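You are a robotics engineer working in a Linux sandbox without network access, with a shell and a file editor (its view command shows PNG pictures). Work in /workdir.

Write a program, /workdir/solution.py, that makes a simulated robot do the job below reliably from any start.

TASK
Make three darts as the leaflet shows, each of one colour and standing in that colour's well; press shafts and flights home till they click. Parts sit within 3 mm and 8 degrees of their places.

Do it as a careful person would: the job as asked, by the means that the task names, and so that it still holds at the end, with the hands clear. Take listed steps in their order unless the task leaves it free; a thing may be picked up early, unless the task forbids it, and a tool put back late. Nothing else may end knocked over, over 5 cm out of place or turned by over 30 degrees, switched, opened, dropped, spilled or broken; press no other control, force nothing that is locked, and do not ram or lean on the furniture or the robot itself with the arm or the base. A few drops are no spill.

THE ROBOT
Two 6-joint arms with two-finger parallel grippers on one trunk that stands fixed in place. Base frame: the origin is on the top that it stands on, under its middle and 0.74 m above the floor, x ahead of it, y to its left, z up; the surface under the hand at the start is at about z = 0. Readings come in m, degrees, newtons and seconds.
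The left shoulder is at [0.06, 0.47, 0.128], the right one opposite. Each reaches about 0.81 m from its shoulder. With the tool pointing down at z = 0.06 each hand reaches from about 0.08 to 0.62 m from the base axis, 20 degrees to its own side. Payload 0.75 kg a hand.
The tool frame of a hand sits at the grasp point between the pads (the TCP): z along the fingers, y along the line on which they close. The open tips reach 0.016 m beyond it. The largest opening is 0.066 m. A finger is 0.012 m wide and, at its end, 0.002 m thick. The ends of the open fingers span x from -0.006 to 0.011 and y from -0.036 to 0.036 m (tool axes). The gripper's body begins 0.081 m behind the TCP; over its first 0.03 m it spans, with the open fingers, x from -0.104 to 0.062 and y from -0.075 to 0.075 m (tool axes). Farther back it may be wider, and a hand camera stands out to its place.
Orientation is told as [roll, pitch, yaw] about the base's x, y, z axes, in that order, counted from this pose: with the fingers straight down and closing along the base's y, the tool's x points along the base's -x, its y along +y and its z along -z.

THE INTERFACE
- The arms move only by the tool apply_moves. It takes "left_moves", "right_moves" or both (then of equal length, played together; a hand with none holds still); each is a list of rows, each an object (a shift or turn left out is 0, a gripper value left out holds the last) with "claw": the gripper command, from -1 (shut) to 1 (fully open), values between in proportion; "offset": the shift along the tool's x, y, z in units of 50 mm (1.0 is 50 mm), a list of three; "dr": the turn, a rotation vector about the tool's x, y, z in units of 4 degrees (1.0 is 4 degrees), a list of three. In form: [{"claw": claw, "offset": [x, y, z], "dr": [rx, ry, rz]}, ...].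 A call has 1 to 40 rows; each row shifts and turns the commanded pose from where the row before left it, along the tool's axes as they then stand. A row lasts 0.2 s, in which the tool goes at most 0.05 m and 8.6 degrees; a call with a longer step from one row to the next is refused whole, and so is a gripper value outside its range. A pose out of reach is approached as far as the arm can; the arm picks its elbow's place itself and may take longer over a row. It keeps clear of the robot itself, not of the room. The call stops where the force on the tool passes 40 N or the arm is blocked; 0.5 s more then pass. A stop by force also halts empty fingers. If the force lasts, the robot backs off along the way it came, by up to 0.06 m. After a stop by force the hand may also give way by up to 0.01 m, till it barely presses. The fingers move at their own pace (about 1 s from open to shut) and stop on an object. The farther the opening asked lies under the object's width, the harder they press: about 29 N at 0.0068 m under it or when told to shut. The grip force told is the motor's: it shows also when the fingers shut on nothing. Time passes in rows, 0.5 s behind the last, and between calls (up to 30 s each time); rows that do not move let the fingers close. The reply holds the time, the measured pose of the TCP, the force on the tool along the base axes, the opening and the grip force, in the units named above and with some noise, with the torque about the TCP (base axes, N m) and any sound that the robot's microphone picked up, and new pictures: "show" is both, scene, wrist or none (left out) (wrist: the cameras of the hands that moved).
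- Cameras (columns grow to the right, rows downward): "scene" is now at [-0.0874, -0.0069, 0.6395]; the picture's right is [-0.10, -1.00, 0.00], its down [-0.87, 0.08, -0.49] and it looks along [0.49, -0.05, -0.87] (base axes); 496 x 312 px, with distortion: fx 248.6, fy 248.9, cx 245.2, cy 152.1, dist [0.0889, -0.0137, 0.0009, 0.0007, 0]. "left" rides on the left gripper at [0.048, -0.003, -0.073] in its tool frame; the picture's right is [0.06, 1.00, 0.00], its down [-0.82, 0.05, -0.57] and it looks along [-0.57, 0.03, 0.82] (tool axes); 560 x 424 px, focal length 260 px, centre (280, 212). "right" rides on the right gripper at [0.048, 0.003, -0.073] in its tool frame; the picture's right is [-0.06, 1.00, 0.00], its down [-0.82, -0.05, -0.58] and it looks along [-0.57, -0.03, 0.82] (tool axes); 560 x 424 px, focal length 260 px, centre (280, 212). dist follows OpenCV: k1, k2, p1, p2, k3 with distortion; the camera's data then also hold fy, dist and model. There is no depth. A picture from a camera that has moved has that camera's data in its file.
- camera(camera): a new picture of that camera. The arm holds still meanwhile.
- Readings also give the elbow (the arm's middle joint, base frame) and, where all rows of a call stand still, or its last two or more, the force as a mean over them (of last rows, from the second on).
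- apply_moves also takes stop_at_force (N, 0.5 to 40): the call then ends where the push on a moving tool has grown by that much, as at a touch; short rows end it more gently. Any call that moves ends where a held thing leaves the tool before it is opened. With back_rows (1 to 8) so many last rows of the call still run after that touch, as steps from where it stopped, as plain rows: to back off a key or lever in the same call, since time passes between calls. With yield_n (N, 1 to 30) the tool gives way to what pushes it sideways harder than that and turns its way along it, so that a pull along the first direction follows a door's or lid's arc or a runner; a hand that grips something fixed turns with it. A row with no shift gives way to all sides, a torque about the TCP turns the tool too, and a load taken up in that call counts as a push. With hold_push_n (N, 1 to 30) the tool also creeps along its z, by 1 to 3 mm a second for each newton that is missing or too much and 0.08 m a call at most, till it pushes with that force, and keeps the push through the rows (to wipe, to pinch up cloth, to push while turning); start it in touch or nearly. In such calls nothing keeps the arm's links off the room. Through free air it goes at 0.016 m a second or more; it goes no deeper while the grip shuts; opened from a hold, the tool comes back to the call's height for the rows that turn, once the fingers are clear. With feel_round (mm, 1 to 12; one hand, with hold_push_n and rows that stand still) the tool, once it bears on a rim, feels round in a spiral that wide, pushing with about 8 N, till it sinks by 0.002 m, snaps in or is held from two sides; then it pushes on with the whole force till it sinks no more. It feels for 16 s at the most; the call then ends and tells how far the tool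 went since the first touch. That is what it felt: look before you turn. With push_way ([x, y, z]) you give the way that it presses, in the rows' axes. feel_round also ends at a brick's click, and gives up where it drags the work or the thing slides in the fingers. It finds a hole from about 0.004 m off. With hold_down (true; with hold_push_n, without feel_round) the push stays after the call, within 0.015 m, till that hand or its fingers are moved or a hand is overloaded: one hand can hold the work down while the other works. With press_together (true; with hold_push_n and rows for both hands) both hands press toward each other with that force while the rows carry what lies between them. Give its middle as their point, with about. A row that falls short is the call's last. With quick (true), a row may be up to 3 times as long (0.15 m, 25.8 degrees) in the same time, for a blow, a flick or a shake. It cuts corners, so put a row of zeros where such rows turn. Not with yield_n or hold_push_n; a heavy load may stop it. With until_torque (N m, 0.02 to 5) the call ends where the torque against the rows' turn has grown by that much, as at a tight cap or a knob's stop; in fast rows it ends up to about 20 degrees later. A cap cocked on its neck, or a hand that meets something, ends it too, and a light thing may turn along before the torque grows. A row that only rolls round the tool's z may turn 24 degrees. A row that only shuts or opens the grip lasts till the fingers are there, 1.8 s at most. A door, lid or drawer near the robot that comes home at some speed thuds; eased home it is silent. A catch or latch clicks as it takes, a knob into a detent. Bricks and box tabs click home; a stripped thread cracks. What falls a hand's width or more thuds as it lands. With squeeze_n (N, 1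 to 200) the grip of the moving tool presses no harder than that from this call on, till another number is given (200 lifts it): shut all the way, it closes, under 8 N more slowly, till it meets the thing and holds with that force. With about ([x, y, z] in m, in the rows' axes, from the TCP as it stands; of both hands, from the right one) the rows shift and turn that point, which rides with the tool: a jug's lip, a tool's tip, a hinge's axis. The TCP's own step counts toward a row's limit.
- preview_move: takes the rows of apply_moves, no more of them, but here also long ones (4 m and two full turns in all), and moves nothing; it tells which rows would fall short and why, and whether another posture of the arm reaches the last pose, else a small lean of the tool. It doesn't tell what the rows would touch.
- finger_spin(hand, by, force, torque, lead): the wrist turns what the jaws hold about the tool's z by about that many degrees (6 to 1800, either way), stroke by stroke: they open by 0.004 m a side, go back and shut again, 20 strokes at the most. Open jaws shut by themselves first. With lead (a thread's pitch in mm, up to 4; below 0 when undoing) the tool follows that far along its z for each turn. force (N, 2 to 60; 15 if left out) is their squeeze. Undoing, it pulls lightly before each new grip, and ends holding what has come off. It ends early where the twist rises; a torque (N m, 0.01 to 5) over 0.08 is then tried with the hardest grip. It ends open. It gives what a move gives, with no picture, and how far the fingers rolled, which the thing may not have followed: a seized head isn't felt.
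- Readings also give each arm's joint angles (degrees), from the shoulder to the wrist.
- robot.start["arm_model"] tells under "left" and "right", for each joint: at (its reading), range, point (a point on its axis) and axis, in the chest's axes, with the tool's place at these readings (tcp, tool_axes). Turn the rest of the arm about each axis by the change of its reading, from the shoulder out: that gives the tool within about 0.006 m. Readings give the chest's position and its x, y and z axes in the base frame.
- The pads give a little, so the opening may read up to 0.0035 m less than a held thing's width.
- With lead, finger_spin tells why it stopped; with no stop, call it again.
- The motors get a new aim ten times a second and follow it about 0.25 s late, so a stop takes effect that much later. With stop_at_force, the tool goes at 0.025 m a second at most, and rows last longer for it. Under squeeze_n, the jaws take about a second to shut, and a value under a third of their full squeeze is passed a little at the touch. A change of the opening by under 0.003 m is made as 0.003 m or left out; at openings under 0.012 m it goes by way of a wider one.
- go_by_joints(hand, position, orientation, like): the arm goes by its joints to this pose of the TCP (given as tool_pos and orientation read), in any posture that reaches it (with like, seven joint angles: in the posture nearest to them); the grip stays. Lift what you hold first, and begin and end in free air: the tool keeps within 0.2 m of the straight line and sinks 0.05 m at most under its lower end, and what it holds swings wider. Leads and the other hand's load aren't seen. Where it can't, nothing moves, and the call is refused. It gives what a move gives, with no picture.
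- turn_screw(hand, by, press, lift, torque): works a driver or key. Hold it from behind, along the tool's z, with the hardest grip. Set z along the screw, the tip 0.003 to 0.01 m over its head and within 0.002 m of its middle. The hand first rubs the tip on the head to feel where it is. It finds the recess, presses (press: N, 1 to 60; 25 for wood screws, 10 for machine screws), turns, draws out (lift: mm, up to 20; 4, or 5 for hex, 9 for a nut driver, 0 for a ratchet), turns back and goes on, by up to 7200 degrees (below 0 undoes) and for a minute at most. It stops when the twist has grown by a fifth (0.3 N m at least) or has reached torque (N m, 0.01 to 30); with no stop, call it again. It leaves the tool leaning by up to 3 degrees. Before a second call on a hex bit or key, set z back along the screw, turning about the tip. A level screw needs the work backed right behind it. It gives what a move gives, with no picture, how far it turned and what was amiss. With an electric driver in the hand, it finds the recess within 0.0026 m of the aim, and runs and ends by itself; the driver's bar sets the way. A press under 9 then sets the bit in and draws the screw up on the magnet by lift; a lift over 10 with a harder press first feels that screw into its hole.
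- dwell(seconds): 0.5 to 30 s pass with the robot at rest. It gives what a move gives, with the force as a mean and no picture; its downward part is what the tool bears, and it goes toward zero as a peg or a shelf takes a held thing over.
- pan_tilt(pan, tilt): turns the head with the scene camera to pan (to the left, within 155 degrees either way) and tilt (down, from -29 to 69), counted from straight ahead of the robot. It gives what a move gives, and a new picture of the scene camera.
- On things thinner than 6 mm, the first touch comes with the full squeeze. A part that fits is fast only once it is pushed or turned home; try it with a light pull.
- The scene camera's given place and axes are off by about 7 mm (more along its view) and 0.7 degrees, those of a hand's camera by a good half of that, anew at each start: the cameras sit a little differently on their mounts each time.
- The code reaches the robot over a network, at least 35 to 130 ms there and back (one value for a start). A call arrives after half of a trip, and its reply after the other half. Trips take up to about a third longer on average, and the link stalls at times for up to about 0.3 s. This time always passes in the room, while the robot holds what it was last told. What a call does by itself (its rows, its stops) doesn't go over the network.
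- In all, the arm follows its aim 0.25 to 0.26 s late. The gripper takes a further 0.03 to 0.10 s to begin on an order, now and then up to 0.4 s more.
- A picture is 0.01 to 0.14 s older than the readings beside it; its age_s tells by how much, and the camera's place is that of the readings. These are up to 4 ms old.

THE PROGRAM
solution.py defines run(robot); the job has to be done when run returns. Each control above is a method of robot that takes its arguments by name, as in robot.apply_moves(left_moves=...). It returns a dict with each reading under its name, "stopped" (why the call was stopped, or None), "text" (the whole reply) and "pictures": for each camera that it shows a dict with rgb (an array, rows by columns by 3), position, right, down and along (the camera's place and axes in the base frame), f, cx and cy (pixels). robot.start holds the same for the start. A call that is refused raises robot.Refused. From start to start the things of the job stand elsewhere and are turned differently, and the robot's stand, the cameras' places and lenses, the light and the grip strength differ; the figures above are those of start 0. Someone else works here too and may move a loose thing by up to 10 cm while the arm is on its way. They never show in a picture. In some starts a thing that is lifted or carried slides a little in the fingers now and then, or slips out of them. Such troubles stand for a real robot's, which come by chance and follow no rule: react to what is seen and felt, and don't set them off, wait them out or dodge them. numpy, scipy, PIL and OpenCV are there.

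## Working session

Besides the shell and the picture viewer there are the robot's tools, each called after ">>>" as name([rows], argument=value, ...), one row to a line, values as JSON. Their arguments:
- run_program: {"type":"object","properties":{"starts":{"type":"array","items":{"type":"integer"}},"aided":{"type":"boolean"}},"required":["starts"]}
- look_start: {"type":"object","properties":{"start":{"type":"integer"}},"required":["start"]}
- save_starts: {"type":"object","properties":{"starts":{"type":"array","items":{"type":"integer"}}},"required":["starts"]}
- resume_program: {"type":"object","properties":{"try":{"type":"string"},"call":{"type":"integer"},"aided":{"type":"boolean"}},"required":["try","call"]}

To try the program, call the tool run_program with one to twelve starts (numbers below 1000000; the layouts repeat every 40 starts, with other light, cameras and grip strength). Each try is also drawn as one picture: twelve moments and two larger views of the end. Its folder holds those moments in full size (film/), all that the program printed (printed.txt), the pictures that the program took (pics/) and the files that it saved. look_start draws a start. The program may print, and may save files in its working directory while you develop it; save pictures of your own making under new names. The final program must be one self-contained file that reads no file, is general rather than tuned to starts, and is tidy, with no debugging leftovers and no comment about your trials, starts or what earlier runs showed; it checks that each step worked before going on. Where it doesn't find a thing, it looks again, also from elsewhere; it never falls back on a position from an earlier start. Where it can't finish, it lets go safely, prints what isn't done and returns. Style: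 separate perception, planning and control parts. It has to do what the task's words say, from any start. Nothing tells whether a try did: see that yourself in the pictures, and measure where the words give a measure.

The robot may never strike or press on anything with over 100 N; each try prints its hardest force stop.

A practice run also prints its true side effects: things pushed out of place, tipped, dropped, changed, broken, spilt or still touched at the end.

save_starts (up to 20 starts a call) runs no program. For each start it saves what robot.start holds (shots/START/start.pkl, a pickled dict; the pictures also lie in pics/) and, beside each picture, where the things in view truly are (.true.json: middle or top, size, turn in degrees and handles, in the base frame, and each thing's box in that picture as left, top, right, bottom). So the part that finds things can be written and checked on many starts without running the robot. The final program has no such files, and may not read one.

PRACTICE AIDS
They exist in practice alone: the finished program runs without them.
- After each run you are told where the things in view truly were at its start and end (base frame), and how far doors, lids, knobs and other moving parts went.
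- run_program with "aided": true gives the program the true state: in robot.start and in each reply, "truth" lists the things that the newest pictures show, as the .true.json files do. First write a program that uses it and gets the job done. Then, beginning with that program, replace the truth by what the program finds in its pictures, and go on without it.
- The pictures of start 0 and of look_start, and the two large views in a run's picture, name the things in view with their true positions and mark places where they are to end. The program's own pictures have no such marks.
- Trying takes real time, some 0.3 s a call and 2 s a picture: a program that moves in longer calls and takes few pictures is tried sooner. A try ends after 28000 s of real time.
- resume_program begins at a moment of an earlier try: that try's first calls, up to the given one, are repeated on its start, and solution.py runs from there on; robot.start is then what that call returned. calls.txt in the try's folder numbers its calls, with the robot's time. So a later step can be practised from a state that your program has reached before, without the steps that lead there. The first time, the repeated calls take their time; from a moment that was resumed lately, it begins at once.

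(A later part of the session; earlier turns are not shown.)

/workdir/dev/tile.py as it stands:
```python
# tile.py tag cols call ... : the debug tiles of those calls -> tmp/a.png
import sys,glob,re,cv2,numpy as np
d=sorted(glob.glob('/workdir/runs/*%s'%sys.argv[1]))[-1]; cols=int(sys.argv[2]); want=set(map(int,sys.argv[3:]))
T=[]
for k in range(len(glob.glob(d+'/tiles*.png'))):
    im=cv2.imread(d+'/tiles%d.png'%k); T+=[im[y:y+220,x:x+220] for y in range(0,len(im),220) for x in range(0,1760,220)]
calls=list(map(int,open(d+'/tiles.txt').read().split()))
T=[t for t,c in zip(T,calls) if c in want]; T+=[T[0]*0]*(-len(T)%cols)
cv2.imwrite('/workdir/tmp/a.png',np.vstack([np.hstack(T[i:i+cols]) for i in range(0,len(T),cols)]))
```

```bash
cd /workdir && cat src/30_things.py && cat dev/k.sh && cat dev/tail.py && cat dev/st.py dev/ov.py
```

```text
# =============================================================================
# The things of the job
# =============================================================================

STAND_TOP, BOARD_TOP, RACK_TOP = 32 * MM, 8.5 * MM, 33 * MM
RACK_FLOOR = 11 * MM
WELL_PLACES = dict(zip(COLOURS, np.outer([75, 0, -75], Y) * MM))
RACK_HOLES = box((60,), (-65, 0, 65), (0,)) + Z * RACK_FLOOR
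RING_RADIUS, RING_INNER_RADIUS = 17.7 * MM, 11.35 * MM

STAND = Solid(box((-40, 40), (-115, 115), (0, STAND_TOP / MM)))
RING = Solid(cylinder(RING_RADIUS, STAND_TOP - 0.05 * MM, STAND_TOP, sides=36))
RING_HOLE = Solid(cylinder(RING_INNER_RADIUS, STAND_TOP - 0.05 * MM, STAND_TOP, sides=36))
BOARD_SIZE = np.array([300, 220]) * MM
BOARD = Solid(box((-150, 150), (-110, 110), (0, BOARD_TOP / MM)), spacing=6 * MM)
RACK = Solid(box((45, 75), (-90, 90), (0, RACK_TOP / MM)))
PINS = Solid(*(cylinder(2.8 * MM, 0, 21 * MM, sides=6) + place
               for place in box((48, -61), (-65, 0, 65), (0,))))
TABLE = Solid(box((-500, 900), (-900, 900), (-100, 0)), spacing=9)
# The leaflet and the room's corner, seen from midway between the two boards.
LEAFLET = Solid(np.vstack([box((149, 344), (-213, 213), (0,)),
                           box((320, 344), (-213, 213), (266,))]), spacing=8 * MM)
WALLS = Solid(box((375, 900), (-900, 900), (0, 900)), box((-900, 900), (620, 900), (0, 900)),
              spacing=9)
# The head's mast and the feet of the arms, with the room that the robot keeps from them.
TRUNK = [Solid(cylinder(0.052, 0, 0.11, sides=12), cylinder(0.032, 0, 0.7, sides=8), spacing=15 * MM),
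         *(Solid(cylinder(0.11, 0, 0.086, sides=16), cylinder(0.08, 0, 0.19, sides=12),
                 spacing=15 * MM).at(shift(Arm(hand).shoulder * (1, 1, 0))) for hand in HANDS)]


def disc(radius, height):
    return Solid(cylinder(radius, height - 0.02 * MM, height + 0.02 * MM))


class Kind:
    """The shape of a kind of part: a cylinder, maybe with fins, and with holes at its ends (0 or 1).

    The fingertips hold it no lower than `lowest_grip`. `body` is the piece of the
    cylinder that shows its colour.
    """

    def __init__(self, name, radius, length, lowest_grip=0.0, fins=(), holes=(), bore=MM, rim=None, body=None):
        self.name, self.radius, self.length = name, radius, length
        self.lowest_grip, self.holes, self.rim = lowest_grip, holes, rim or radius
        self.solid = Solid(cylinder(radius, 0, length), *fins, spacing=2 * MM)
        self.painted = self.solid if body is None else Solid(body, spacing=2 * MM)
        self.mouths = {end: disc(bore, abs(end * length - 0.4 * MM)) for end in holes}
        self.rims = {end: disc(self.rim, end * length) for end in holes}


FIN = np.array([(r, y, z) for r, z in ((5, 2), (17.3, 14), (19.6, 32), (5, 32))
                for y in (-0.6, 0.6)]) * MM
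PLUG = 12 * MM      # the dark lower end of a shaft
WELL = Kind('well', RING_RADIUS, 0.05 * MM)     # seen by its painted ring
NOSE = Kind('nose', 8.7 * MM, 28 * MM, 13 * MM, holes=(1,), bore=3.35 * MM, rim=8 * MM,
            body=np.vstack([circle(7.7 * MM, 0), cylinder(8.65 * MM, MM, 27 * MM), circle(8 * MM, 28 * MM)]))
SHAFT = Kind('shaft', 3 * MM, 120 * MM, 96 * MM, body=cylinder(3 * MM, PLUG, 120 * MM))
COLLAR = Kind('collar', 7.15 * MM, 10.5 * MM, 1.8 * MM, holes=(0, 1), bore=3.7 * MM)
FLIGHT = Kind('flight', 5.65 * MM, 52 * MM, 37 * MM,
              fins=[carry(turn(Z * k * 120 * DEG), FIN) for k in range(3)])

# The leaflet's order. Each kind goes into or over another, and this far past its top.
STEPS = {NOSE: (WELL, 10 * MM), SHAFT: (NOSE, 14 * MM), COLLAR: (SHAFT, 106 * MM), FLIGHT: (SHAFT, 16 * MM)}


def end_over_end(kind, pose):
    return pose @ shift(Z * kind.length) @ turn(Y * np.pi)


@dataclass(eq=False)
class Part:
    """A part and what is known of it."""
    kind: Kind
    colour: str
    pose: np.ndarray = None     # None while it is carried or missing
    last: np.ndarray = None     # the point where a missing part was last
    dart: str = None            # the dart it has become part of
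    views: list = field(default_factory=list)       # the best pictures of it as it is now
    inspected: bool = False     # whether it has had a close look as it is now
    unclicked: bool = False     # whether it is in its socket but was not heard to click
    hand: str = None            # the hand that carries it
    held: np.ndarray = None     # its pose in that hand's tool frame

    def __str__(self):
        return f'{self.colour} {self.kind.name}'

    def lose(self, point):
        self.pose = self.dart = self.hand = None
        self.last, self.views, self.inspected = point, [], False

    def solid(self):
        return self.kind.solid.at(self.pose)

    def stands(self):
        return abs(self.pose[2, 2]) > 0.8

    def point(self, share):
        """A point on the axis: 0 is the lower end and 1 the upper."""
        return carry(self.pose, Z * share * self.kind.length)


class Scene:
    """Where the furniture and the parts are."""

    def __init__(self, stand, boards):
        self.stand = stand
        self.boards = boards        # poses of the shafts' board and the flights' board
        self.parts = [Part(kind, 'brass' if kind is COLLAR else colour)
                      for kind in STEPS for colour in COLOURS]
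        left, right = (board[:3, 3] for board in boards)
        middle = flat_pose(*(left + right)[:2] / 2, yaw_of(left - right) - 90 * DEG)
        self.leaflet = LEAFLET.at(middle)
        self.fixtures = [RACK.at(boards[0]), PINS.at(boards[1]), self.leaflet, WALLS.at(middle), *TRUNK]

    def well(self, colour):
        return Part(WELL, colour, self.stand @ shift(WELL_PLACES[colour] + Z * STAND_TOP), dart=colour)

    def take_over(self, earlier):
        """Carries the darts of an earlier scene over; they go along with their stand."""
        for part, before in zip(self.parts, earlier.parts):
            part.last = before.last if before.pose is None else before.point(0.5)
            if before.dart:
                part.dart, part.unclicked = before.dart, before.unclicked
                part.pose = self.stand @ invert(earlier.stand) @ before.pose

    def missing(self):
        return [part for part in self.parts if part.pose is None and not part.hand]

    def tops(self, sunk=0.0):
        """The flat things that parts may rest on."""
        placed = zip((STAND, TABLE, BOARD, BOARD), (self.stand, np.eye(4), *self.boards))
        return [solid.at(shift(-Z * sunk) @ pose) for solid, pose in placed]

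    def others(self, part=None):
        return [other for other in self.parts if other is not part and other.pose is not None]

    def things(self, part=None):
        """Everything that stands on the tops, save one part."""
        return self.fixtures + [other.solid() for other in self.others(part)]

    def floor(self, point):
        """The height of the top that lies under a point."""
        for solid, pose in zip((STAND, BOARD, BOARD), (self.stand, *self.boards)):
            if solid.distance(carry(invert(pose), [(point[0], point[1], MM)]))[0] < 0:
                return STAND_TOP if solid is STAND else BOARD_TOP
        return 0.0

    def fitted(self, dart, kind):
        """A dart's part of some kind, or None while it has none."""
        if kind is WELL:
            return self.well(dart)
        return next((part for part in self.parts if part.dart == dart and part.kind is kind), None)

    def wanted(self, dart):
        """The kind of part that a dart needs next, or None once it is whole."""
        return next((kind for kind in STEPS if not self.fitted(dart, kind)), None)

    def seat(self, dart):
        """Where a dart's next part belongs: upright, under the mouth of what takes it."""
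        host, depth = STEPS[self.wanted(dart)]
        return shift(self.fitted(dart, host).point(1) - Z * depth)


#!/bin/bash
# key lines of a run's trace between two call numbers; optional extra regex
d=$(ls -d /workdir/runs/*${1} | tail -1)
awk -v a=${2:-0} -v b=${3:-99999} '$1+0>=a && $1+0<=b' $d/trace.txt | grep -E " by |DETOUR|SETBACK|JAM|NOCLICK|search|inspect|review|Traceback|Error|cpu ${4:+|$4}" | cut -c1-${W:-150}

# ---------------- development only ----------------
import pickle, time, traceback
np.set_printoptions(precision=1, suppress=True, linewidth=200)
_LOG = []; _TILES = []; _STATE = {}; _OUT = []
def dbg(*a, watch=None):
    r = _LOG[-1][2] if _LOG else {}
    _OUT.append('%4d %5.1f ' % (len(_LOG), _STATE.get('clock', 0)) + ' '.join('%.2f' % x if isinstance(x, float) else str(x) for x in a))
    if watch:
        part, target, views = watch
        if r.get('truth'):
            errs = []
            for p in (part, target):
                if p is None or not (p.hand or p.pose is not None): continue
                c = carry(views[-1].tools[p.hand] @ p.held if p.hand else p.pose, Z * p.kind.length / 2)
                if p.kind is WELL:
                    T = [carry(flat_pose(*t['centre'][:2], (t['yaw'] + 90) * DEG), WELL_PLACES[p.colour] + Z * STAND_TOP) for t in r['truth'] if t['name'] == 'dart stand']; tilt = [0]
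                else:
                    T = [np.array(t['centre']) for t in r['truth'] if p.kind.name in t['name'] and p.colour in t['name']]; tilt = [t.get('tilt') for t in r['truth'] if p.kind.name in t['name'] and p.colour in t['name']]
                if T: i = np.argmin([np.linalg.norm(c - t) for t in T]); errs.append((c - T[i]) / MM); _OUT[-1] += ' | err %s t%s' % (errs[-1], tilt[i])
            if len(errs) == 2: _OUT[-1] += ' REL %s' % (errs[0] - errs[1])
        for v in views:
            sol = [p.kind.solid.at(v.tools[p.hand] @ p.held if p.hand else p.pose) for p in (part, target) if p is not None and (p.hand or p.pose is not None)]
            c = v.project(target.point(1) if target is not None and target.pose is not None else sol[0].centre)[0]; R, S = 55, 2
            c = np.clip(c, (R, R - 20), v.size - R)
            M = np.array([[S, 0, (R - c[0]) * S], [0, S, (R - c[1]) * S]])
            t = cv2.warpAffine(v.image[..., ::-1], M, (2 * R * S, 2 * R * S), flags=cv2.INTER_CUBIC)
            for so in sol:
                for q in v.project(visible_outline(v, so)[0])[0]:
                    x, y = (M @ np.r_[q, 1]).round().astype(int)
                    if 0 <= x < 2 * R * S and 0 <= y < 2 * R * S: t[y, x] = 255
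            cv2.putText(t, '%d %s' % (len(_LOG), v.hand[0]), (2, 14), 0, 0.5, (0, 255, 255), 1); _TILES.append(t); _STATE.setdefault('tiles', []).append(len(_LOG))
class _Proxy:
    def __init__(self, robot): self._r = robot; self.start = robot.start; self.Refused = robot.Refused
    def __getattr__(self, name):
        f = getattr(self._r, name)
        def call(**k):
            r = f(**k); _LOG.append((name, k, r)); _STATE['clock'] = r.get('clock', _STATE.get('clock', 0)) or 0
            return r
        return call
class _P(pickle.Pickler):
    def persistent_id(self, o):
        if isinstance(o, type) and globals().get(o.__name__) is o: return o.__name__
        if isinstance(o, Kind): return o.name.upper()
        if isinstance(o, _Proxy): return 'robot'
class _U(pickle.Unpickler):
    def persistent_load(self, n): return _STATE['robot'] if n == 'robot' else globals()[n]
def _save(*state):
    if 'robot' in _STATE: _P(open('state%d.pkl' % len(_LOG), 'wb')).dump(state); dbg('saved', len(_LOG))
def _load(tag, n):
    import glob
    return _U(open(glob.glob('/workdir/runs/*%s*/state%d.pkl' % (tag, n))[0], 'rb')).load()
_run = run
def run(robot):
    t = time.process_time()
    _STATE['robot'] = _Proxy(robot)
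    try: _run(_STATE['robot'])
    except BaseException: _OUT.append(traceback.format_exc()); print(traceback.format_exc()[-600:])
    _OUT.append('cpu %.0f s, clock %.0f' % (time.process_time() - t, _STATE['clock']))
    open('trace.txt', 'w').write('\n'.join(_OUT) + '\n')
    open('tiles.txt', 'w').write(' '.join(map(str, _STATE.get('tiles', []))))
    pickle.dump((robot.start, _LOG), open('log.pkl', 'wb'))
    for k in range(0, len(_TILES), 48):
        T = _TILES[k:k + 48]; T += [T[0] * 0] * (-len(T) % 8)
        cv2.imwrite('tiles%d.png' % (k // 48), np.vstack([np.hstack(T[i:i + 8]) for i in range(0, len(T), 8)]))
import sys,pickle,glob,time
sys.path.insert(0,'/workdir/dev')
from lib import *
import lib
np.set_printoptions(precision=1,suppress=True,linewidth=200)
lib.dbg=lambda *a,**k:None
class U(pickle.Unpickler):
    def persistent_load(s,n): return None if n=='robot' else getattr(lib,n)
def rundir(tag): return sorted(glob.glob('/workdir/runs/*%s'%tag))[-1]
def states(tag): return sorted(int(f.split('state')[-1][:-4]) for f in glob.glob(rundir(tag)+'/state*.pkl'))
def state(tag,n):
    n=max(k for k in states(tag) if k<=n); return U(open(rundir(tag)+'/state%d.pkl'%n,'rb')).load()
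def logof(tag): return pickle.load(open(rundir(tag)+'/log.pkl','rb'))[1]
# usage: ov.py run R S cols call:hand ...  crops centred on the carrying hand's fingertips (carrier = h2 or own)
import sys,pickle,glob,cv2,numpy as np
sys.path.insert(0,'/workdir/dev')
from lib import *
d=sorted(glob.glob('/workdir/runs/*%s'%sys.argv[1]))[-1]; R=int(sys.argv[2]); S=int(sys.argv[3]); cols=int(sys.argv[4])
start,log=pickle.load(open(d+'/log.pkl','rb')); T=[]
import types
class U(pickle.Unpickler):
    def persistent_load(s,n): return None if n=='robot' else globals()[n]
job=U(open(sorted(glob.glob(d+'/state*.pkl'))[0],'rb')).load()[0]
H={'l':'left','r':'right'}
for a in sys.argv[5:]:
    n,h,c=a.split(':'); v=View(log[int(n)-1][2],H[h],job.arms,job.rig.gains[H[h]]); im=log[int(n)-1][2]['pictures'][H[h]]['rgb'][...,::-1]
    p=carry(v.tools[H[c]],Z*TIP) if c in H else np.array(c.split(','),float)*MM
    c=v.project(p)[0]
    M=np.array([[S,0,(R-c[0])*S],[0,S,(R-c[1])*S]],float); t=cv2.warpAffine(np.ascontiguousarray(im),M,(2*R*S,2*R*S),flags=cv2.INTER_CUBIC)
    cv2.putText(t,'%s %s'%(n,h),(2,14),0,0.5,(0,255,255),1); T.append(t)
T+=[T[0]*0]*(-len(T)%cols); cv2.imwrite('/workdir/tmp/a.png',np.vstack([np.hstack(T[i:i+cols]) for i in range(0,len(T),cols)]))
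```

```bash
cd /workdir && W=220 dev/k.sh 032_start12 338 382 'held|support|purchase|   in' | head -70
```

```text
 338 498.7 brass collar by right cost 2.2 tilt 0.00
 348 517.8   grip 13.70 26.20 purchase 8.25
 356 532.8     held first 0.85 0.27
 356 532.8     held best 0.85 0.27 10
 356 532.8    purchase 10.50
 356 532.8     support brass collar 0.81 [65, 1] [ 1.2 -0.5 -2.6] [-0.  -0.7  0. ]
 356 532.8     support blue shaft 0.98 [28, 83] [ 0.5 -1.6 -1.1] [-0.2 -0.  -0. ]
 362 543.3     support brass collar 0.77 [61, 1, 61, 1] [ 1.8 -0.9 -3.3] [ 0.1 -0.5  0. ]
 362 543.3     support blue shaft 0.98 [27, 83, 27, 78] [ 0.7 -0.7 -0.2] [-0.3  0.   0. ]
 369 554.9     support brass collar 0.73 [61, 2, 61, 1, 61, 1] [ 1.9 -1.  -3.7] [0.4 0.2 0. ]
 369 554.9     support blue shaft 0.86 [27, 84, 27, 78, 28, 77] [ 0.5 -0.1 -0.1] [-0.2  0.   0. ]
 369 554.9    in [ 0.2 -0.2  5.7] [3.0, 5.5, 13.4] 26.50 None
 370 556.6    in [0.4 0.5 4.2] [3.8, 6.8, 17.0] 25.60 None
 370 556.6    in [0.4 0.5 4.2] [3.8, 6.8, 17.0] 25.60 None
 371 557.4    in [-0.8 -1.4  2.7] [-2.4, -6.5, 12.3] 26.10 None
 372 558.2    in [-1.4 -1.5 -3. ] [-2.9, -6.1, 8.9] 25.90 None
 373 559.0    in [-0.5 -1.2 -7.4] [1.5, 3.5, 14.3] 25.70 None
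 373 559.0    in [-0.5 -1.2 -7.4] [1.5, 3.5, 14.3] 25.70 None
 374 560.6    in [ -1.   -4.6 -27.9] [-4.1, -10.0, -2.5] 25.90 None
 376 563.3    in [ -1.1  -3.4 -46.2] [0.6, 1.2, 2.9] 4.40 None
 377 564.2    in [ -1.1  -3.9 -62.5] [0.5, 2.2, 3.2] 4.90 None
 378 565.0    in [ -1.1  -4.1 -67.9] [1.2, 1.5, 2.9] 4.00 None
 379 565.8    in [ -1.3  -4.1 -71. ] [0.7, 1.5, 2.7] 4.10 None
 379 565.8    in [ -1.3  -4.1 -71. ] [0.7, 1.5, 2.7] 4.10 None
 382 570.0 brass collar by right cost 2.4 tilt 24.00
```

```bash
cd /workdir && d=$(ls -d runs/*032_start12) && awk '$1+0>=338 && $1+0<=382' $d/trace.txt | grep -E "reach|line up|grip" | cut -c1-220; dev/py dev/tile.py 032_start12 4 341 344 356 362 369
```

```text
 342 509.2   reach True moved 0.6 turned 0.0 [-1.8 -3.1 45. ]
 347 516.6   reach True moved 0.2 turned 0.0 [0.1 0.1 0.4] | err [-4.5 -4.7 -1.4] t0
 348 517.8   grip 13.70 26.20 purchase 8.25
 356 532.8   line up [ 1.5  3.9 30.6] lean 3.0 sd [0.1 0.4] | err [ 4.6 -3.   5.6] t2 | err [ 2.5 -4.2 -1.2] t0 REL [2.2 1.2 6.8]
 362 543.3   line up [ 0.3 -1.4  6.4] lean 0.7 sd [0.1 0.4] | err [ 5.  -2.4  6.4] t1 | err [ 1.7 -3.3 -0.3] t0 REL [3.3 0.9 6.7]
 369 554.9   line up [ 0.2 -0.2  5.7] lean 0.7 sd [0.1 0.3] | err [ 5.7 -2.8  5.7] t3 | err [ 1.6 -3.8 -0.2] t1 REL [4.2 1.  5.9]
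```

View /workdir/tmp/a.png

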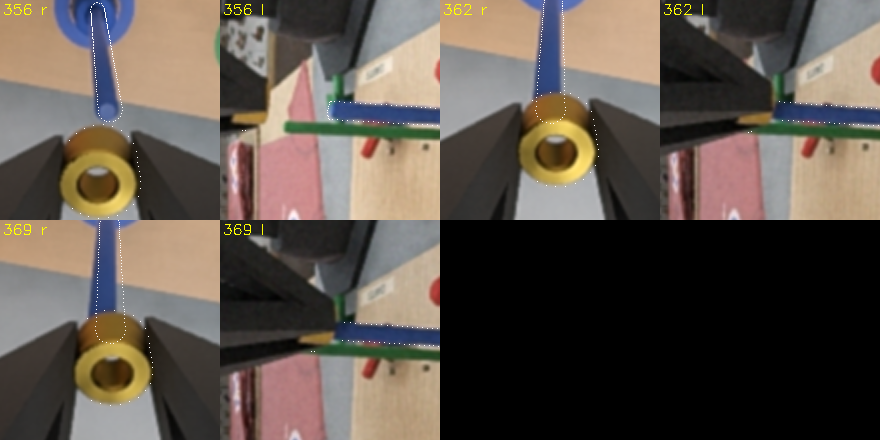

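```bash
cd /workdir && cat src/40_pictures.py && cat src/70_rig.py
```

```text
# =============================================================================
# Perception: pictures and edges
# =============================================================================

def above(value, limit, width):
    """A soft test that goes from 0 to 1 as the value passes the limit."""
    return np.clip(0.5 + (value - limit) / width, 0, 1)


def colour_gains(images):
    """The gains that turn the table in a camera's pictures a middling grey."""
    pixels = np.array(images)[:, ::3, ::3].reshape(-1, 3).astype(np.float32)
    red, green, blue = np.log(pixels + 6).T
    greyish = (pixels.max(1) > 90) & (np.abs(red - green + 0.09) < 0.12) & (np.abs(blue - green) < 0.15)
    return 150 / np.median(pixels[greyish], axis=0) if greyish.any() else np.ones(3)


def likeness(colour, rgb):
    """How much each pixel looks like a named material or a sampled colour, from 0 to 1."""
    logs = np.log(rgb.astype(np.float32) + 6)
    red, green, blue = np.moveaxis(logs, -1, 0)
    if not isinstance(colour, str):
        return above(0.25, np.abs(logs - np.log(colour + 6)).max(-1), 0.35)
    if colour == 'red':
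        return above(red - green, 0.55, 0.25) * above(blue - green, -0.32, 0.1)
    if colour == 'green':
        return above(green - red, 0.2, 0.25) * above(green - blue, 0.13, 0.12)
    if colour == 'blue':
        return above(blue - red, 0.35, 0.25) * above(blue - green, 0.17, 0.12)
    if colour == 'brass':
        return above(2 * green - blue - red, 0.23, 0.2) * above(0.24, np.abs(red - green - 0.2), 0.08)
    if colour == 'wood':
        return above(red - blue, 0.17, 0.12) * above(green - red, -0.5, 0.1)
    return above(-green, -np.log(95), 0.4)      # dark


class View:
    """A hand camera's picture, with the state of both arms when it was taken."""

    def __init__(self, reply, hand, arms, gains):
        picture = reply['pictures'][hand]
        self.hand = hand
        self.image = cv2.GaussianBlur(np.ascontiguousarray(picture['rgb']), (0, 0), 0.7)
        self.balance(gains)
        self.size = np.array(self.image.shape[1::-1])
        self.focal = picture['f']
        self.middle = np.array([picture['cx'], picture['cy']]) - 0.5
        left, _, right = np.linalg.svd(np.c_[picture['right'], picture['down'], picture['along']])
        self.reported = shift(picture['position'])
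        self.reported[:3, :3] = left @ right
        self.joints = {h: arms[h].read_joints(reply) for h in HANDS}
        self.openings = {h: reply[h + '_opening'] for h in HANDS}
        self.place(arms)

    def balance(self, gains):
        self.image = np.clip(self.image * gains + 0.5, 0, 255).astype(np.uint8)

    def place(self, arms):
        """Works out where the camera and the hands were, by the arms' calibration."""
        self.pose = arms[self.hand].camera_pose(self.joints[self.hand], self.reported)
        self.eye = self.pose[:3, 3]
        self.tools = {h: arms[h].pose(self.joints[h]) for h in HANDS}
        own, other = (arms[h].solids(self.joints[h], self.openings[h]) for h in (self.hand, partner(self.hand)))
        self.hands = own[:2] + other        # what it may see of the robot: its own fingers, and the other arm

    def project(self, points):
        """Pixels and depths of points."""
        local = (points - self.eye) @ self.pose[:3, :3]
        depth = np.maximum(local[..., 2], 1e-4)
        return self.middle + self.focal * local[..., :2] / depth[..., None], depth

    def frames(self, pixels, border=3):
        return ((pixels > border) & (pixels < self.size - 1 - border)).all(-1)

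    def at_height(self, pixel, height):
        """The point at some height that a pixel looks at."""
        ray = self.pose[:3, :3] @ np.r_[(pixel - self.middle) / self.focal, 1]
        return self.eye + ray * (height - self.eye[2]) / min(ray[2], -1e-3)

    def sample(self, pixels):
        """Colours at a two-dimensional array of pixels."""
        return cv2.remap(self.image, pixels.astype(np.float32), None, cv2.INTER_LINEAR,
                         borderMode=cv2.BORDER_REPLICATE)

    def mask(self, colour, level=0.5):
        return (likeness(colour, self.image) > level) & (self.image.max(2) > 30)

    def blobs(self, colour, least=12, level=0.5):
        """The patches of one colour, each as an array of pixels."""
        mask = self.mask(colour, level)
        _, labels, stats, _ = cv2.connectedComponentsWithStats(mask.astype(np.uint8))
        return [np.argwhere(labels[y:y + h, x:x + w] == i)[:, ::-1] + (x, y)
                for i, (x, y, w, h, area) in enumerate(stats) if i and area >= least]

    def motion_rows(self, points, normals):
        """How many pixels the points move along picture normals for a twist about the origin."""
        pixels, depth = self.project(points)
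        slant = -((pixels - self.middle) * normals).sum(1) / self.focal
        gradient = np.c_[normals, slant] @ self.pose[:3, :3].T * (self.focal / depth)[:, None]
        return np.c_[gradient, np.cross(points, gradient)]


@dataclass
class Edges:
    """The outline of a model in one view, set against the edges found there."""
    normals: np.ndarray         # in the picture, away from the coloured side
    rows: np.ndarray            # see View.motion_rows
    weights: np.ndarray
    offsets: np.ndarray         # pixels from the outline to the edge
    found: np.ndarray
    swelling: np.ndarray = 0.0  # pixels that the outline moves for each metre that the model is thicker


def visible_outline(view, solid, hiders=(), alike=(), floor=-1.0):
    """Points of a solid's outline above `floor` that should show as edges, with normals and weights.

    `hiders` matter where they stand in front, things of like colour also behind.
    """
    points, outward, along = solid.contour(view.eye)
    pixels, depth = view.project(points)
    kept = view.frames(pixels) & (depth > 0.03) & (points[:, 2] > floor)
    beside = points + outward * (2 * depth / view.focal)[:, None]
    tests = [(other, points, 0.3 * MM, 1.0) for other in (*view.hands[:2], *hiders)]
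    tests += [(other, points, 2 * MM, 1.0) for other in view.hands[2:]]
    tests += [(other, beside, 0.0, 9.0) for other in (solid, *alike)]
    for other, targets, margin, upto in tests:
        if kept.any():
            kept[kept] = ~other.blocks(view.eye, targets[kept], margin, upto)
    spans = np.linalg.norm(view.project(points[kept] + along[kept])[0] - pixels[kept], axis=1)
    return points[kept], unit(outward[kept] @ view.pose[:3, :2]), np.minimum(spans / 3, 1)


def edge_offsets(view, pixels, normals, colour, reach):
    """Searches along each normal for the place where a colour ends."""
    steps = np.arange(-reach - 4, reach + 4.1, 0.5)
    rgb = view.sample(pixels[:, None] + normals[:, None] * steps[:, None]).astype(np.float32)
    looks = likeness(colour, rgb)[None]
    if str(colour) == 'brass':      # glare makes it as pale as wood
        looks = np.r_[looks, 0.7 * likeness('wood', rgb)[None]]
    inner = np.arange(8, len(steps) - 8)
    contrast = sum(looks[..., inner - k] - looks[..., inner + k] for k in (2, 3, 4, 5)).max(0) / 4
    sharpness = (looks[..., inner - 1] - looks[..., inner + 1]).max(0)
    best = np.argmax(contrast + 0.05 * sharpness - 0.1 * np.abs(steps[inner]) / reach, axis=1)
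    line = np.arange(len(best))
    change = rgb[line, inner[best] + 4] - rgb[line, inner[best] - 4]
    slope = np.maximum(np.einsum('nsc,nc->ns', np.gradient(rgb, axis=1), change), 0)
    offsets = steps[inner[best]]
    for _ in range(4):
        weights = slope ** 2 * np.exp(-0.3 * (steps - offsets[:, None]) ** 2) + 1e-9
        offsets = weights @ steps / weights.sum(1)
    return offsets, contrast[line, best] > 0.45


def find_edges(view, solid, colour, reach, hollow=False, **hidden):
    """Edges near a solid's outline, or None if it is out of sight. A hollow has the colour outside."""
    points, normals, weights = visible_outline(view, solid, **hidden)
    if weights.sum() < 1:
        return None
    normals = -normals if hollow else normals
    pixels, depth = view.project(points)
    return Edges(normals, view.motion_rows(points, normals), weights,
                 *edge_offsets(view, pixels, normals, colour, reach), (not hollow) * view.focal / depth)


def register(view, solid, colour):
    """Shifts a view by whole pixels until it shows a solid about where that is believed to be."""
    points, normals, weights = visible_outline(view, solid)
    pixels = view.project(points)[0]

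    def match(slide):
        offsets, found = edge_offsets(view, pixels + slide, normals, colour, 2)
        return (weights @ (found & (np.abs(offsets) < 2)) + 10) * (1 - 0.025 * np.linalg.norm(slide))

    if len(points):
        view.middle = view.middle + max(itertools.product(range(-10, 11, 2), repeat=2), key=match)


def robust_step(rows, offsets, weights, state, spread, tolerance):
    """The change of a state that best explains measured offsets, and its covariance.

    Beforehand the state is expected at zero within `spread`. Offsets that stay
    unexplained by more than `tolerance` count less and less.
    """
    scaled, step = rows * spread, np.zeros(len(state))
    for widening in (4, 2, 1.4, 1, 1, 1):
        misses = (offsets - scaled @ step) / (tolerance * widening)
        trust = weights / tolerance ** 2 / (1 + misses ** 2)
        information = scaled.T @ (scaled * trust[:, None]) + np.eye(len(state))
        step = np.linalg.solve(information, scaled.T @ (offsets * trust) - state / spread)
    return step * spread, np.linalg.inv(information) * np.outer(spread, spread)


# =============================================================================
# Control: moving soft joints accurately
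# =============================================================================

PLAY = np.array([0.05, 0.5, 0.35, 0.18, 0.2, 0.16]) * DEG      # friction lag of a moving joint
GREATEST_SAG = 2 * DEG


class Rig:
    """The link to the robot.

    A joint trails its command by a steady sag, and by its friction against the
    way it last went. Both are added to the commands, and the sag is learnt anew
    from each free move.
    """

    def __init__(self, robot):
        self.robot = robot
        self.arms = {hand: Arm(hand) for hand in HANDS}
        self.clicks = 0
        self._note(robot.start)
        self.gains = {hand: np.ones(3) for hand in HANDS}
        self.command = dict(self.joints)
        self.aim = dict(self.joints)
        self.freedom = dict.fromkeys(HANDS, 1.0)
        self.sag = {hand: np.zeros(6) for hand in HANDS}
        self.way = {hand: np.zeros(6) for hand in HANDS}
        self.asked = {hand: self.opening(hand) for hand in HANDS}

    def _note(self, reply):
        self.reply = reply
        self.clicks += any(sound in str(reply.get('heard')) for sound in ('snap', 'click'))
        self.joints = {hand: arm.read_joints(reply) for hand, arm in self.arms.items()}

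    def _play(self, rows, **options):
        """One call of apply_moves with rows for each hand."""
        try:
            self._note(self.robot.apply_moves(**{hand + '_moves': rows[hand] for hand in rows}, **options))
        except self.robot.Refused as refusal:
            raise Setback(f'a move was refused: {refusal}') from None
        if self.reply['stopped']:
            for hand in rows:
                self.command[hand] = self.aim[hand] = self.joints[hand]
                self.freedom[hand] = 0
            raise Setback(f'a move was stopped: {self.reply["stopped"]}')

    def tool(self, hand):
        return self.arms[hand].pose(self.joints[hand])

    def opening(self, hand):
        return self.reply[hand + '_opening']

    def lift_force(self, hand):
        """How hard something pushes the hand up, the joints' friction included."""
        return self.reply[hand + '_contact_force'][2]

    def solids(self, hand):
        return self.arms[hand].solids(self.joints[hand], self.opening(hand))

    def look(self, *hands):
        """Lets the arms come to rest and returns a view from each of these hands."""
        self._play({hand: [{}] for hand in hands}, show='wrist')
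        return [View(self.reply, hand, self.arms, self.gains[hand]) for hand in hands]

    def balance(self, views):
        """Sets each camera's white balance by these views, and applies it to them."""
        for hand in HANDS:
            own = [view for view in views if view.hand == hand]
            gains = colour_gains([view.image for view in own])
            self.gains[hand] = self.gains[hand] * gains
            for view in own:
                view.balance(gains)

    def _rows(self, hand, commands, start):
        """Rows of apply_moves through commanded postures, and the posture after each row."""
        arm, rows, reached = self.arms[hand], [], []
        for end in commands:
            for count in itertools.count(1):
                postures = np.linspace(start, end, count + 1)
                poses = [arm.nominal_pose(joints) for joints in postures]
                moves = np.array([twist_of(invert(a) @ b) for a, b in zip(poses, poses[1:])])
                if (np.linalg.norm(moves.reshape(-1, 2, 3), axis=2) < (0.042, 8 * DEG)).all():
                    break
            rows += [{'offset': (move[:3] / 0.05).tolist(), 'dr': (move[3:] / (4 * DEG)).tolist()}
                     for move in moves]
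            reached += list(postures[1:])
            start = end
        return rows, reached

    def reaches(self, hand, path):
        """Whether the robot itself finds a path from its present posture in reach."""
        rows, _ = self._rows(hand, path, self.command[hand])
        while len(rows) > 40:
            first, second = (nudge(np.r_[np.array(row['offset']) * 0.05, np.array(row['dr']) * 4 * DEG])
                             for row in rows[:2])
            move = twist_of(first @ second)
            rows[:2] = [{'offset': (move[:3] / 0.05).tolist(), 'dr': (move[3:] / (4 * DEG)).tolist()}]
        return 'short' not in self.robot.preview_move(**{hand + '_moves': rows})['text']

    def _send(self, hand, commands, **options):
        """Plays commanded postures."""
        rows, reached = self._rows(hand, commands, self.command[hand])
        rows[0]['claw'] = float(np.clip(2 * self.asked[hand] / FULL_OPENING - 1, -1, 1))
        for first in range(0, len(rows), 40):
            self._play({hand: rows[first:first + 40]}, **options)
            self.command[hand] = reached[:first + 40][-1]

    def follow(self, hand, path, opening=None, freedom=1.0):
        """Moves through postures, one row each at least.

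        `freedom` is how far the readings after the move tell the sag: 0 if it may end in touch.
        """
        if opening is not None:
            self.asked[hand] = opening
        way, commands = self.way[hand], []
        if self.freedom[hand]:
            lag = self.command[hand] - self.joints[hand] - PLAY * way
            sag = np.clip(lag, -GREATEST_SAG, GREATEST_SAG)
            self.command[hand] = self.command[hand] - (lag - sag)       # the rest was never carried out
            self.sag[hand] += self.freedom[hand] * (sag - self.sag[hand])
        here = self.origin(hand)
        for joints in path:
            moving = np.abs(joints - here) > 0.05 * DEG
            way[moving] = np.sign(joints - here)[moving]
            here = np.where(moving, joints, here)
            commands.append(joints + self.sag[hand] + PLAY * way)
        self.aim[hand], self.freedom[hand] = path[-1], freedom
        self._send(hand, commands)

    def origin(self, hand):
        """The posture that the next move counts from."""
        return self.joints[hand] if self.freedom[hand] == 1 else self.aim[hand]

    def glide(self, hand, *tools, step=12 * MM, **how):
        """Moves the tool through poses along straight lines."""
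        arm, path = self.arms[hand], []
        for start, end in zip((arm.pose(self.origin(hand)), *tools), tools):
            leg = straight(arm, start, end, step)
            if leg is None:
                raise NoWay(f'the {hand} hand cannot reach that far')
            path += leg
        self.follow(hand, path, **how)

    def settle(self, hand, tool, point, back, tolerance):
        """Tries to bring the tool to a pose, and a point in its frame to within tolerances along x, y and z.

        Friction makes small steps erratic, so a miss is mended by going `back` and coming again.
        A firm touch ends that. Tells whether the tool got there, roughly at least.
        """
        approach, misses = [shift(back * share) @ tool for share in (1, 1, 0.75, 0.5, 0.25, 0)], []
        firm = max(self.lift_force(hand), 0) + 11
        for widening in (1, 1, 1.2, 1.4, 1.7, 2, 2.5, 3):
            self.glide(hand, *approach, freedom=0.6)
            misses.append(carry(self.tool(hand), point) - carry(tool, point))
            dbg('   settle', misses[-1] / MM)
            if self.lift_force(hand) > firm:
                dbg('   TOUCH', self.lift_force(hand), firm)
                self.relax(hand)
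                break
            if np.linalg.norm(misses[-1] / tolerance) < widening:
                return True
            if len(misses) > 3 and np.linalg.norm(np.mean(misses[-3:], axis=0)) > 3 * MM:
                break
        return np.linalg.norm(misses[-1]) < 3 * MM

    def push(self, hand, tool, force):
        """Exerts that much more force, and draws the tool back to the pose that it is to keep meanwhile.

        Only the shoulder and the elbow give way under load; the wrist is held by its friction.
        """
        arm, joints = self.arms[hand], self.joints[hand]
        kept = arm.joints_for(tool, JOINT_SLACK)
        give = arm.torques(joints, force, tool[:3, 3]) / STIFFNESS * (1, 1, 1, 0, 0, 0)
        self.freedom[hand] = 0
        self._send(hand, [self.command[hand] + give + (0 if kept is None else 0.7 * (kept - joints))])

    def relax(self, hand):
        """Takes all push off, the hand staying where it is."""
        self.aim[hand], self.freedom[hand] = self.joints[hand], 0
        self.way[hand][:] = 0
        self._send(hand, [self.joints[hand] + self.sag[hand]])

    def grip(self, hand, opening, squeeze=200):
        """Sets the fingers, the arm staying as it is, and returns the opening reached."""
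        self.asked[hand] = opening
        self._send(hand, [self.command[hand]], squeeze_n=squeeze)
        self.freedom[hand] = 0
        return self.opening(hand)
```

```bash
cd /workdir && cat src/65_grips.py
```

```text
# =============================================================================
# Planning: grips, places and viewpoints
# =============================================================================

STAND_OFF = 45 * MM         # open fingers come and go by this much along their length
LIFT = 35 * MM
HOVER = 27 * MM             # a part first stops this far above the mouth that it is to enter
FINGER_ROOM = 7 * MM        # between each open finger and the part
TIP_MIDDLE, TIP_HALF_WIDTH = 2.7 * MM, 6.2 * MM
FIRM_PURCHASE = 5 * MM      # the least length of a part between the pads that will do for pressing it home
TILTS = np.array([0, 12, 24, 34, 44, 54, 64, 76, 90]) * DEG
FAIR_COST, WORST_COST = 6.5, 30.0       # of a transfer: beyond these it is avoided, and not made at all
SPINS = [turn(Z * angle * DEG) for angle in range(0, 360, 15)]


@dataclass
class Goal:
    """Where a part is to be put."""
    poses: list             # any of these will do
    depth: float = 0.0      # how far it goes down from the mouth
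    target: Part = None     # what it goes into or over
    pressed: bool = False
    slides: tuple = (0.0,)  # how far it may be left to slide by itself


@dataclass
class Pick:
    """A way of taking a part."""
    cost: float
    station: 'Station'
    held: np.ndarray        # the part's pose in the tool's frame
    flipped: bool           # whether the part is taken by its lower end


def cheapest(options, surcharge, limit=np.inf):
    """The best of (cost, item) pairs under a limit once a surcharge is added, which is dear to work out."""
    best = (limit, None)
    for cost, item in sorted(options, key=lambda option: option[0]):
        if cost >= best[0]:
            break
        best = min(best, (cost + surcharge(item), item), key=lambda option: option[0])
    return (np.inf, None) if best[1] is None else best


def goal_for(scene, dart):
    """The Goal of a dart's next part."""
    kind = scene.wanted(dart)
    host, depth = STEPS[kind]
    slides = np.array({NOSE: (0, 2, 4), COLLAR: (0, 3, 18, 36)}.get(kind, (0,))) * MM
    return Goal([scene.seat(dart) @ spin for spin in SPINS], depth, scene.fitted(dart, host),
                kind in (SHAFT, FLIGHT), tuple(slides))


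def resting_goal(kind, turns, spot):
    """The Goal of resting on a spot, turned in any of these ways."""
    solids = [kind.solid.at(pose) for pose in turns]
    return Goal([shift(spot - np.r_[solid.centre[:2], solid.points[:, 2].min() - 0.5 * MM]) @ pose
                 for pose, solid in zip(turns, solids)], slides=(0.0, 3 * MM))


def purchase(kind, held):
    """The length of a part that the pads surely touch when it sits so in the tool's frame."""
    axis = carry(held, np.outer(np.arange(0, kind.length, 0.25 * MM), Z))
    touched = []
    for error in (-1.5 * MM, 0, 1.5 * MM):
        x, _, z = (axis + np.cross(held[:3, 2], Y) * error).T
        touched.append(np.sum((z < TIP) & (np.abs(x - TIP_MIDDLE) < TIP_HALF_WIDTH + 0.15 * (TIP - z))))
    return np.mean(touched + [min(touched)]) * 0.25 * MM


@functools.lru_cache(maxsize=None)
def grip_pose(kind, tilt, room):
    """The purchase of the best grip on a part, and the tool's pose for it in the part's frame.

    The fingers lean by `tilt` from the part's axis and end within `room` beyond it.
    """
    farthest = min(8 * MM, room - TIP_HALF_WIDTH * abs(np.cos(tilt)))
    height = kind.lowest_grip + TIP_HALF_WIDTH * abs(np.sin(tilt))
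    tools = [shift((np.sign(tilt) * beyond, 0, height)) @ tool_turn(0, tilt) @ shift((-TIP_MIDDLE, 0, -TIP))
             for beyond in np.linspace(min(farthest, 0), farthest, 9)]
    return max(((purchase(kind, invert(tool)), tool) for tool in tools), key=lambda option: option[0])


def is_endwise(held):
    """Whether the pads are on a part's end faces."""
    return abs(held[1, 2]) > 0.7


def width_of(kind, held):
    return kind.length if is_endwise(held) else 2 * kind.radius


def fills(kind, held, opening):
    """Whether shut fingers with this opening have a part between them as expected."""
    width = width_of(kind, held)
    return width - 2 * (kind.radius - kind.rim) - 3.5 * MM < opening < width + 2 * MM


def squared(kind, held):
    """How a part sits in the tool's frame once the pads have drawn it into their middle plane."""
    height = kind.length / 2 if is_endwise(held) else carry(invert(held), Z * (TIP - 6 * MM))[2]
    pivot = shift(carry(held, Z * height))
    righted = turn(np.cross(held[:3, 2], unit(held[:3, 2] * (Y if is_endwise(held) else X + Z))))
    return shift(pivot[:3, 3] * (1, 0, 1)) @ righted @ invert(pivot) @ held


def grounded(scene, kind, pose):
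    """The pose brought down or up onto the top under it, if it nearly rests there."""
    pose = levelled(kind, pose)
    solid = kind.solid.at(pose)
    gap = solid.points[:, 2].min() - scene.floor(solid.centre)
    return shift(-Z * gap) @ pose if kind.holes and abs(gap) < 3.5 * MM else pose


def crowding(gap, wanted):
    """The cost of having less room than wanted."""
    return np.inf if gap < 0.3 * MM else 6 * max(0.0, 1 - gap / wanted) ** 3


class Station:
    """A tool pose where a part is taken or left, with the ways there: empty from behind, loaded from above."""

    def __init__(self, arm, tool, rise, width, opening):
        self.arm, self.tool = arm, tool
        rises = np.linspace(0, rise, int(rise / 0.05) + 2)[1:]
        self.openings = [opening] * 3 + [width] * len(rises)
        self.postures, self.strain = [], np.inf
        for pose in itertools.chain((tool @ shift(-Z * back * STAND_OFF) for back in (0, 1, 0.4)),
                                    (shift(Z * height) @ tool for height in rises)):
            self.postures.append(arm.joints_for(pose))
            if self.postures[-1] is None:
                return
        if max(np.abs(joints - self.postures[0]).max() for joints in self.postures) < 50 * DEG:
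            self.strain = max(map(strain, self.postures)) + 6 * sum(
                np.abs(self.postures - other).max(1).min() < 10 * DEG for other in arm.barred)

    def crowding(self, things, tops):
        """The cost of nearby things. The fingers alone may come close to the tops."""
        worst = 0.0
        for joints, opening in zip(self.postures, self.openings):
            solids = self.arm.solids(joints, opening)
            worst = max(worst, crowding(least_gap(solids[:2], tops, 1.5 * MM), 1.5 * MM),
                        crowding(least_gap(solids[:2], things, 9 * MM), 9 * MM),
                        crowding(least_gap(solids[2:], things + tops, 26 * MM) - 4 * MM, 22 * MM))
            if worst == np.inf:
                break
        return worst


def plan_place(scene, arm, part, held, goal, limit=np.inf):
    """The cost and the Station for taking a part, held so in the tool's frame, to its goal."""
    if goal.target and is_endwise(held):
        return np.inf, None
    width = width_of(part.kind, held)
    under = [other for other in scene.others(part)
             if goal.target and other.dart and other.dart == goal.target.dart and other.kind is not SHAFT]
    things = scene.fixtures + [other.solid() for other in scene.others(part) if other not in under]
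    tops = scene.tops() + [other.solid() for other in under]
    options = []
    for pose, slide in itertools.product(goal.poses, goal.slides):
        station = Station(arm, shift(Z * slide) @ pose @ invert(held), max(goal.depth - slide + HOVER, LIFT),
                          width, width + FINGER_ROOM)
        if station.strain < np.inf:
            give = goal.pressed * arm.torques(station.postures[0], -20 * Z, pose[:3, 3]) / STIFFNESS
            unsteady = goal.pressed * max(0.0, 30 * DEG - station.postures[0][4]) / (7 * DEG)
            options.append((station.strain + give @ give / (5 * DEG) ** 2 + unsteady ** 2
                            + (slide / max(*goal.slides, MM)) ** 2, station))
    return cheapest(options, lambda station: station.crowding(things, tops), limit)


def side_grips(kind, pose, floors, tilt, extra=0.0):
    """The costs, tool poses and openings for taking a part by its sides, the fingers leaning so from its axis."""
    if abs(pose[2, 2]) > 0.8:
        spins, heights = SPINS, [1.0]
    else:
        spins = [turn(Z * (yaw_of(pose[2, :2]) + (side + lean) * DEG))
                 for side in (0, 180) for lean in (0, 8, -8, 15, -15, 22, -22, 30, -30, 42, -42)]
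        heights = [carry(pose, Z * 0.75 * kind.length)[2] - floor for floor in floors]
    for spin, share, height in itertools.product(spins, (1, 0.5), heights):
        opening, slant = 2 * (kind.radius + share * FINGER_ROOM), abs((pose @ spin)[2, 1])
        room = (height - 1.2 * MM - slant * (opening / 2 + 2 * MM)) / np.sqrt(1 - slant ** 2)
        touched, grip = grip_pose(kind, tilt, min(round(room * 2000) / 2000, 0.02))
        tool = pose @ spin @ grip
        if touched > (2 * MM if kind.holes else FIRM_PURCHASE + 2 * MM) and tool[2, 2] < 0.2:
            yield (extra + 3 * max(0.0, 1 - touched / (12 * MM)) ** 2 + 3 * (1 - share) + 8 * slant ** 2,
                   tool, opening)


def end_grips(kind, pose, floors, tilt):
    """The same for taking a lying part by its end faces, the fingers leaning so from straight down."""
    middle = carry(pose, Z * kind.length / 2)
    for side, aside, share, floor in itertools.product((90, -90), (0, 3, -3), (1, 0.5), floors):
        tool = shift(middle) @ tool_turn(yaw_of(pose[:, 2]) + side * DEG, tilt) @ shift(X * aside * MM)
        room = tool[2, 3] - floor - 1.2 * MM - TIP_HALF_WIDTH * abs(np.sin(tilt))
        beyond = min(room / np.cos(tilt), kind.radius - 2 * MM)
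        if beyond > -2 * MM:
            yield (1.5 + abs(aside) / 4 + 3 * (1 - share) + max(0.0, 1 - beyond / (3 * MM)),
                   tool @ shift((-TIP_MIDDLE, 0, beyond - TIP)), kind.length + 2 * share * FINGER_ROOM)


def plan_picks(scene, arms, part, pose, any_end=False):
    """The best way to take a part at a pose, for each arm and each way of holding it.

    Unless `any_end` is set, only the grips are tried that serve for fitting it.
    """
    kind, things, tops = part.kind, scene.things(part), scene.tops()
    pose = grounded(scene, kind, pose)
    floors = {scene.floor(carry(pose, Z * 0.75 * kind.length) + aside) for aside in circle(18 * MM, 0, 12)}
    tilts = [tilt for tilt in np.r_[TILTS, -TILTS[1:]] if kind is not FLIGHT or abs(tilt) < 80 * DEG]
    families = [(False, side_grips(kind, pose, floors, tilt)) for tilt in tilts]
    if kind is COLLAR or kind is NOSE and any_end:
        families += [(True, side_grips(kind, end_over_end(kind, pose), floors, tilt)) for tilt in tilts]
    if kind.holes and any_end and abs(pose[2, 2]) < 0.2:
        families += [(False, end_grips(kind, pose, floors, tilt)) for tilt in tilts if abs(tilt) < 60 * DEG]
    if not kind.holes and any_end:
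        families += [(False, side_grips(kind, pose @ shift(Z * along), floors, side * tilt * DEG, extra=2))
                     for along in np.array((3,) if kind is FLIGHT else (0, -40, -80)) * MM
                     for tilt in (90, 105, 120) for side in (1, -1)]
    picks = []
    for flipped, grips in families:
        grips = list(grips)
        for arm in arms.values():
            stations = [(cost, Station(arm, tool, LIFT, width_of(kind, invert(tool) @ pose), opening))
                        for cost, tool, opening in grips]
            cost, station = cheapest([(cost + station.strain, station) for cost, station in stations],
                                     lambda station: station.crowding(things, tops), WORST_COST)
            if station:
                picks.append(Pick(cost, station, invert(station.tool) @ pose, flipped))
    return picks


def as_held(kind, pick):
    """A part's pose in the tool's frame after a Pick. A collar's upper end is the one that is held."""
    return end_over_end(kind, pick.held) if kind is COLLAR and pick.flipped else pick.held


def plan_transfer(scene, part, picks, goal, limit=WORST_COST):
    """The cost of the best way of taking a part to a goal, and its Pick or None."""
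    def surcharge(pick):
        return plan_place(scene, pick.station.arm, part, as_held(part.kind, pick), goal, limit - pick.cost)[0]

    return cheapest([(pick.cost, pick) for pick in picks], surcharge, limit)


def spare_places(scene, arm, part, near):
    """Clear level spots that are handy for an arm, the roomiest and nearest to a point first."""
    things, half, spots = scene.things(part), part.kind.length / 2, []
    for x, y in itertools.product(np.arange(0.135 + half, 0.45, 0.025), np.arange(-0.4, 0.41, 0.025)):
        spot = np.array([x, y, scene.floor((x, y))])
        room = min(thing.distance(spot[None] + Z * 10 * MM)[0] for thing in things + scene.tops()[:1])
        if (room > max(0.04, half) and 0.3 < np.linalg.norm(spot - arm.shoulder) < 0.48
                and all(scene.floor(spot + aside) == spot[2] for aside in circle(max(0.035, 0.7 * half), 0, 16))):
            spots.append((np.linalg.norm(spot - near) - 2 * min(room, 0.08), spot))
    return [spot for _, spot in sorted(spots, key=lambda entry: entry[0])]


def plan_detour(scene, arms, part, goal, limit):
    """A Pick and a Goal that put a part down where it is better placed for its own goal; or None.

    Neither of the two transfers may cost as much as `limit`.
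    """
    kind, picks = part.kind, plan_picks(scene, arms, part, part.pose, any_end=True)
    upright = part.stands() and kind.holes and (kind is COLLAR or part.pose[2, 2] > 0)
    least, best = limit, None
    for arm in sorted(arms.values(), key=lambda arm: np.linalg.norm(arm.shoulder - part.pose[:3, 3])):
        spots = spare_places(scene, arm, part, part.point(0.5))
        for spot, aside in itertools.product(spots[:12:4], (0, 40 * DEG, -40 * DEG)):
            inward = turn(Z * (yaw_of(arm.shoulder - spot) + aside))
            if upright:
                turns = SPINS
            elif kind is FLIGHT and not part.stands():
                turns = [inward @ turn(Z * -yaw_of(part.pose[:, 2])) @ part.pose]
            else:
                turns = [inward @ turn(Y * 90 * DEG) @ spin for spin in SPINS]
            spare = resting_goal(kind, turns, spot)
            _, pick = plan_transfer(scene, part, picks, spare, limit)
            if pick:
                cost, _ = plan_transfer(scene, part, plan_picks(scene, arms, part, spare.poses[0]), goal, least)
                if cost < least:
                    least, best = cost, (pick, spare)
                if cost < FAIR_COST + 1.5:
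                    return best
    return best


def plan_set_down(scene, arm, part, tool):
    """The Goal for leaving a carried part on a clear spot, as it hangs or with the hand plumb; or None."""
    hanging = tool @ part.held
    plumb = tool_turn(0, 0) @ part.held
    for spot in spare_places(scene, arm, part, hanging[:3, 3])[:12:2]:
        goal = resting_goal(part.kind, [spin @ pose for spin in SPINS[::2] for pose in (hanging, plumb)], spot)
        if plan_place(scene, arm, part, part.held, goal)[1]:
            return goal
    return None


def viewing_poses():
    """Tool poses whose camera sees the origin, each with the camera's place."""
    poses = []
    for heading, dip, roll, off_axis in itertools.product(range(0, 360, 20), (12, 28, 45, 65),
                                                          (0, 45, -45, 90, -90, 180), (12, 30, 46, 60)):
        sight = tool_turn(heading * DEG, (90 - dip) * DEG, roll * DEG)
        for distance in (0.14, 0.19, 0.26):
            camera = sight @ shift(-Z * distance)
            poses.append((camera[:3, 3], camera @ turn(Y * off_axis * DEG) @ shift(-CAMERA_PLACE)))
    return [(eye, tool) for eye, tool in poses if tool[2, 2] < 0.1]


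VIEWING_POSES = viewing_poses()


def side_on(across, distance=0.0):
    """The wish for a low view from about that far, at right angles to a level direction."""
    return lambda eye: (4 * (unit(eye[:2]) @ unit(across[:2])) ** 2 + 3 * unit(eye)[2] ** 2
                        + ((np.linalg.norm(eye) - distance) / 0.17) ** 2)


def sameness(eye, spot, views):
    """The cost of looking at a spot from the side that earlier views show."""
    return sum(4 * max(0.0, unit(eye) @ unit(view.eye - spot)) ** 4 for view in views)


def end_on(axis, spot, views):
    """The wish for a near, fresh view of either end of something."""
    return lambda eye: (8 * (1 - abs(unit(eye) @ axis)) + 2 * (np.linalg.norm(eye) / 0.17) ** 2
                        + 0.6 * sameness(eye, spot, views))


def fresh_side(spot, views, dip, distance):
    """The wish for a fresh view of a spot."""
    return lambda eye: (8 * (unit(eye)[2] - np.sin(dip)) ** 2 + 8 * (np.linalg.norm(eye) / distance - 1) ** 2
                        + sameness(eye, spot, views))


def search_spots(near):
    """Spots all over the working area, the nearest to a point first."""
    spots = [np.array([x, y, 0]) for x in (0.08, 0.26, 0.44) for y in (-0.4, -0.2, 0, 0.2, 0.4)]
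    return sorted(spots, key=lambda spot: np.linalg.norm(spot - near))


def plan_view(arm, present, marks, wish, obstacles, hiders, shunned=()):
    """A posture from which the open hand's camera sees the marks, or None.

    `wish` gives the cost of a camera place, as seen from the marks' middle.
    """
    middle, options = marks.mean(0), []
    for eye, tool in VIEWING_POSES:
        cost = wish(eye)
        joints = arm.joints_for(shift(middle) @ tool) if cost < 8 else None
        if joints is not None and not any(np.abs(joints - other).max() < 15 * DEG for other in shunned):
            options.append((cost + 0.5 * strain(joints) + 0.3 * np.abs(joints - present).max(), joints))

    def surcharge(joints):
        eye = carry(arm.pose(joints), CAMERA_PLACE)
        hidden = np.any([solid.blocks(eye, marks) for solid in hiders], axis=0).mean()
        if hidden > 0.7:
            return np.inf
        gap = least_gap(arm.solids(joints, FULL_OPENING), obstacles, 40 * MM)
        return 8 * hidden ** 2 + crowding(gap - 12 * MM, 28 * MM)

    return cheapest(options, surcharge, 14)[1]
```

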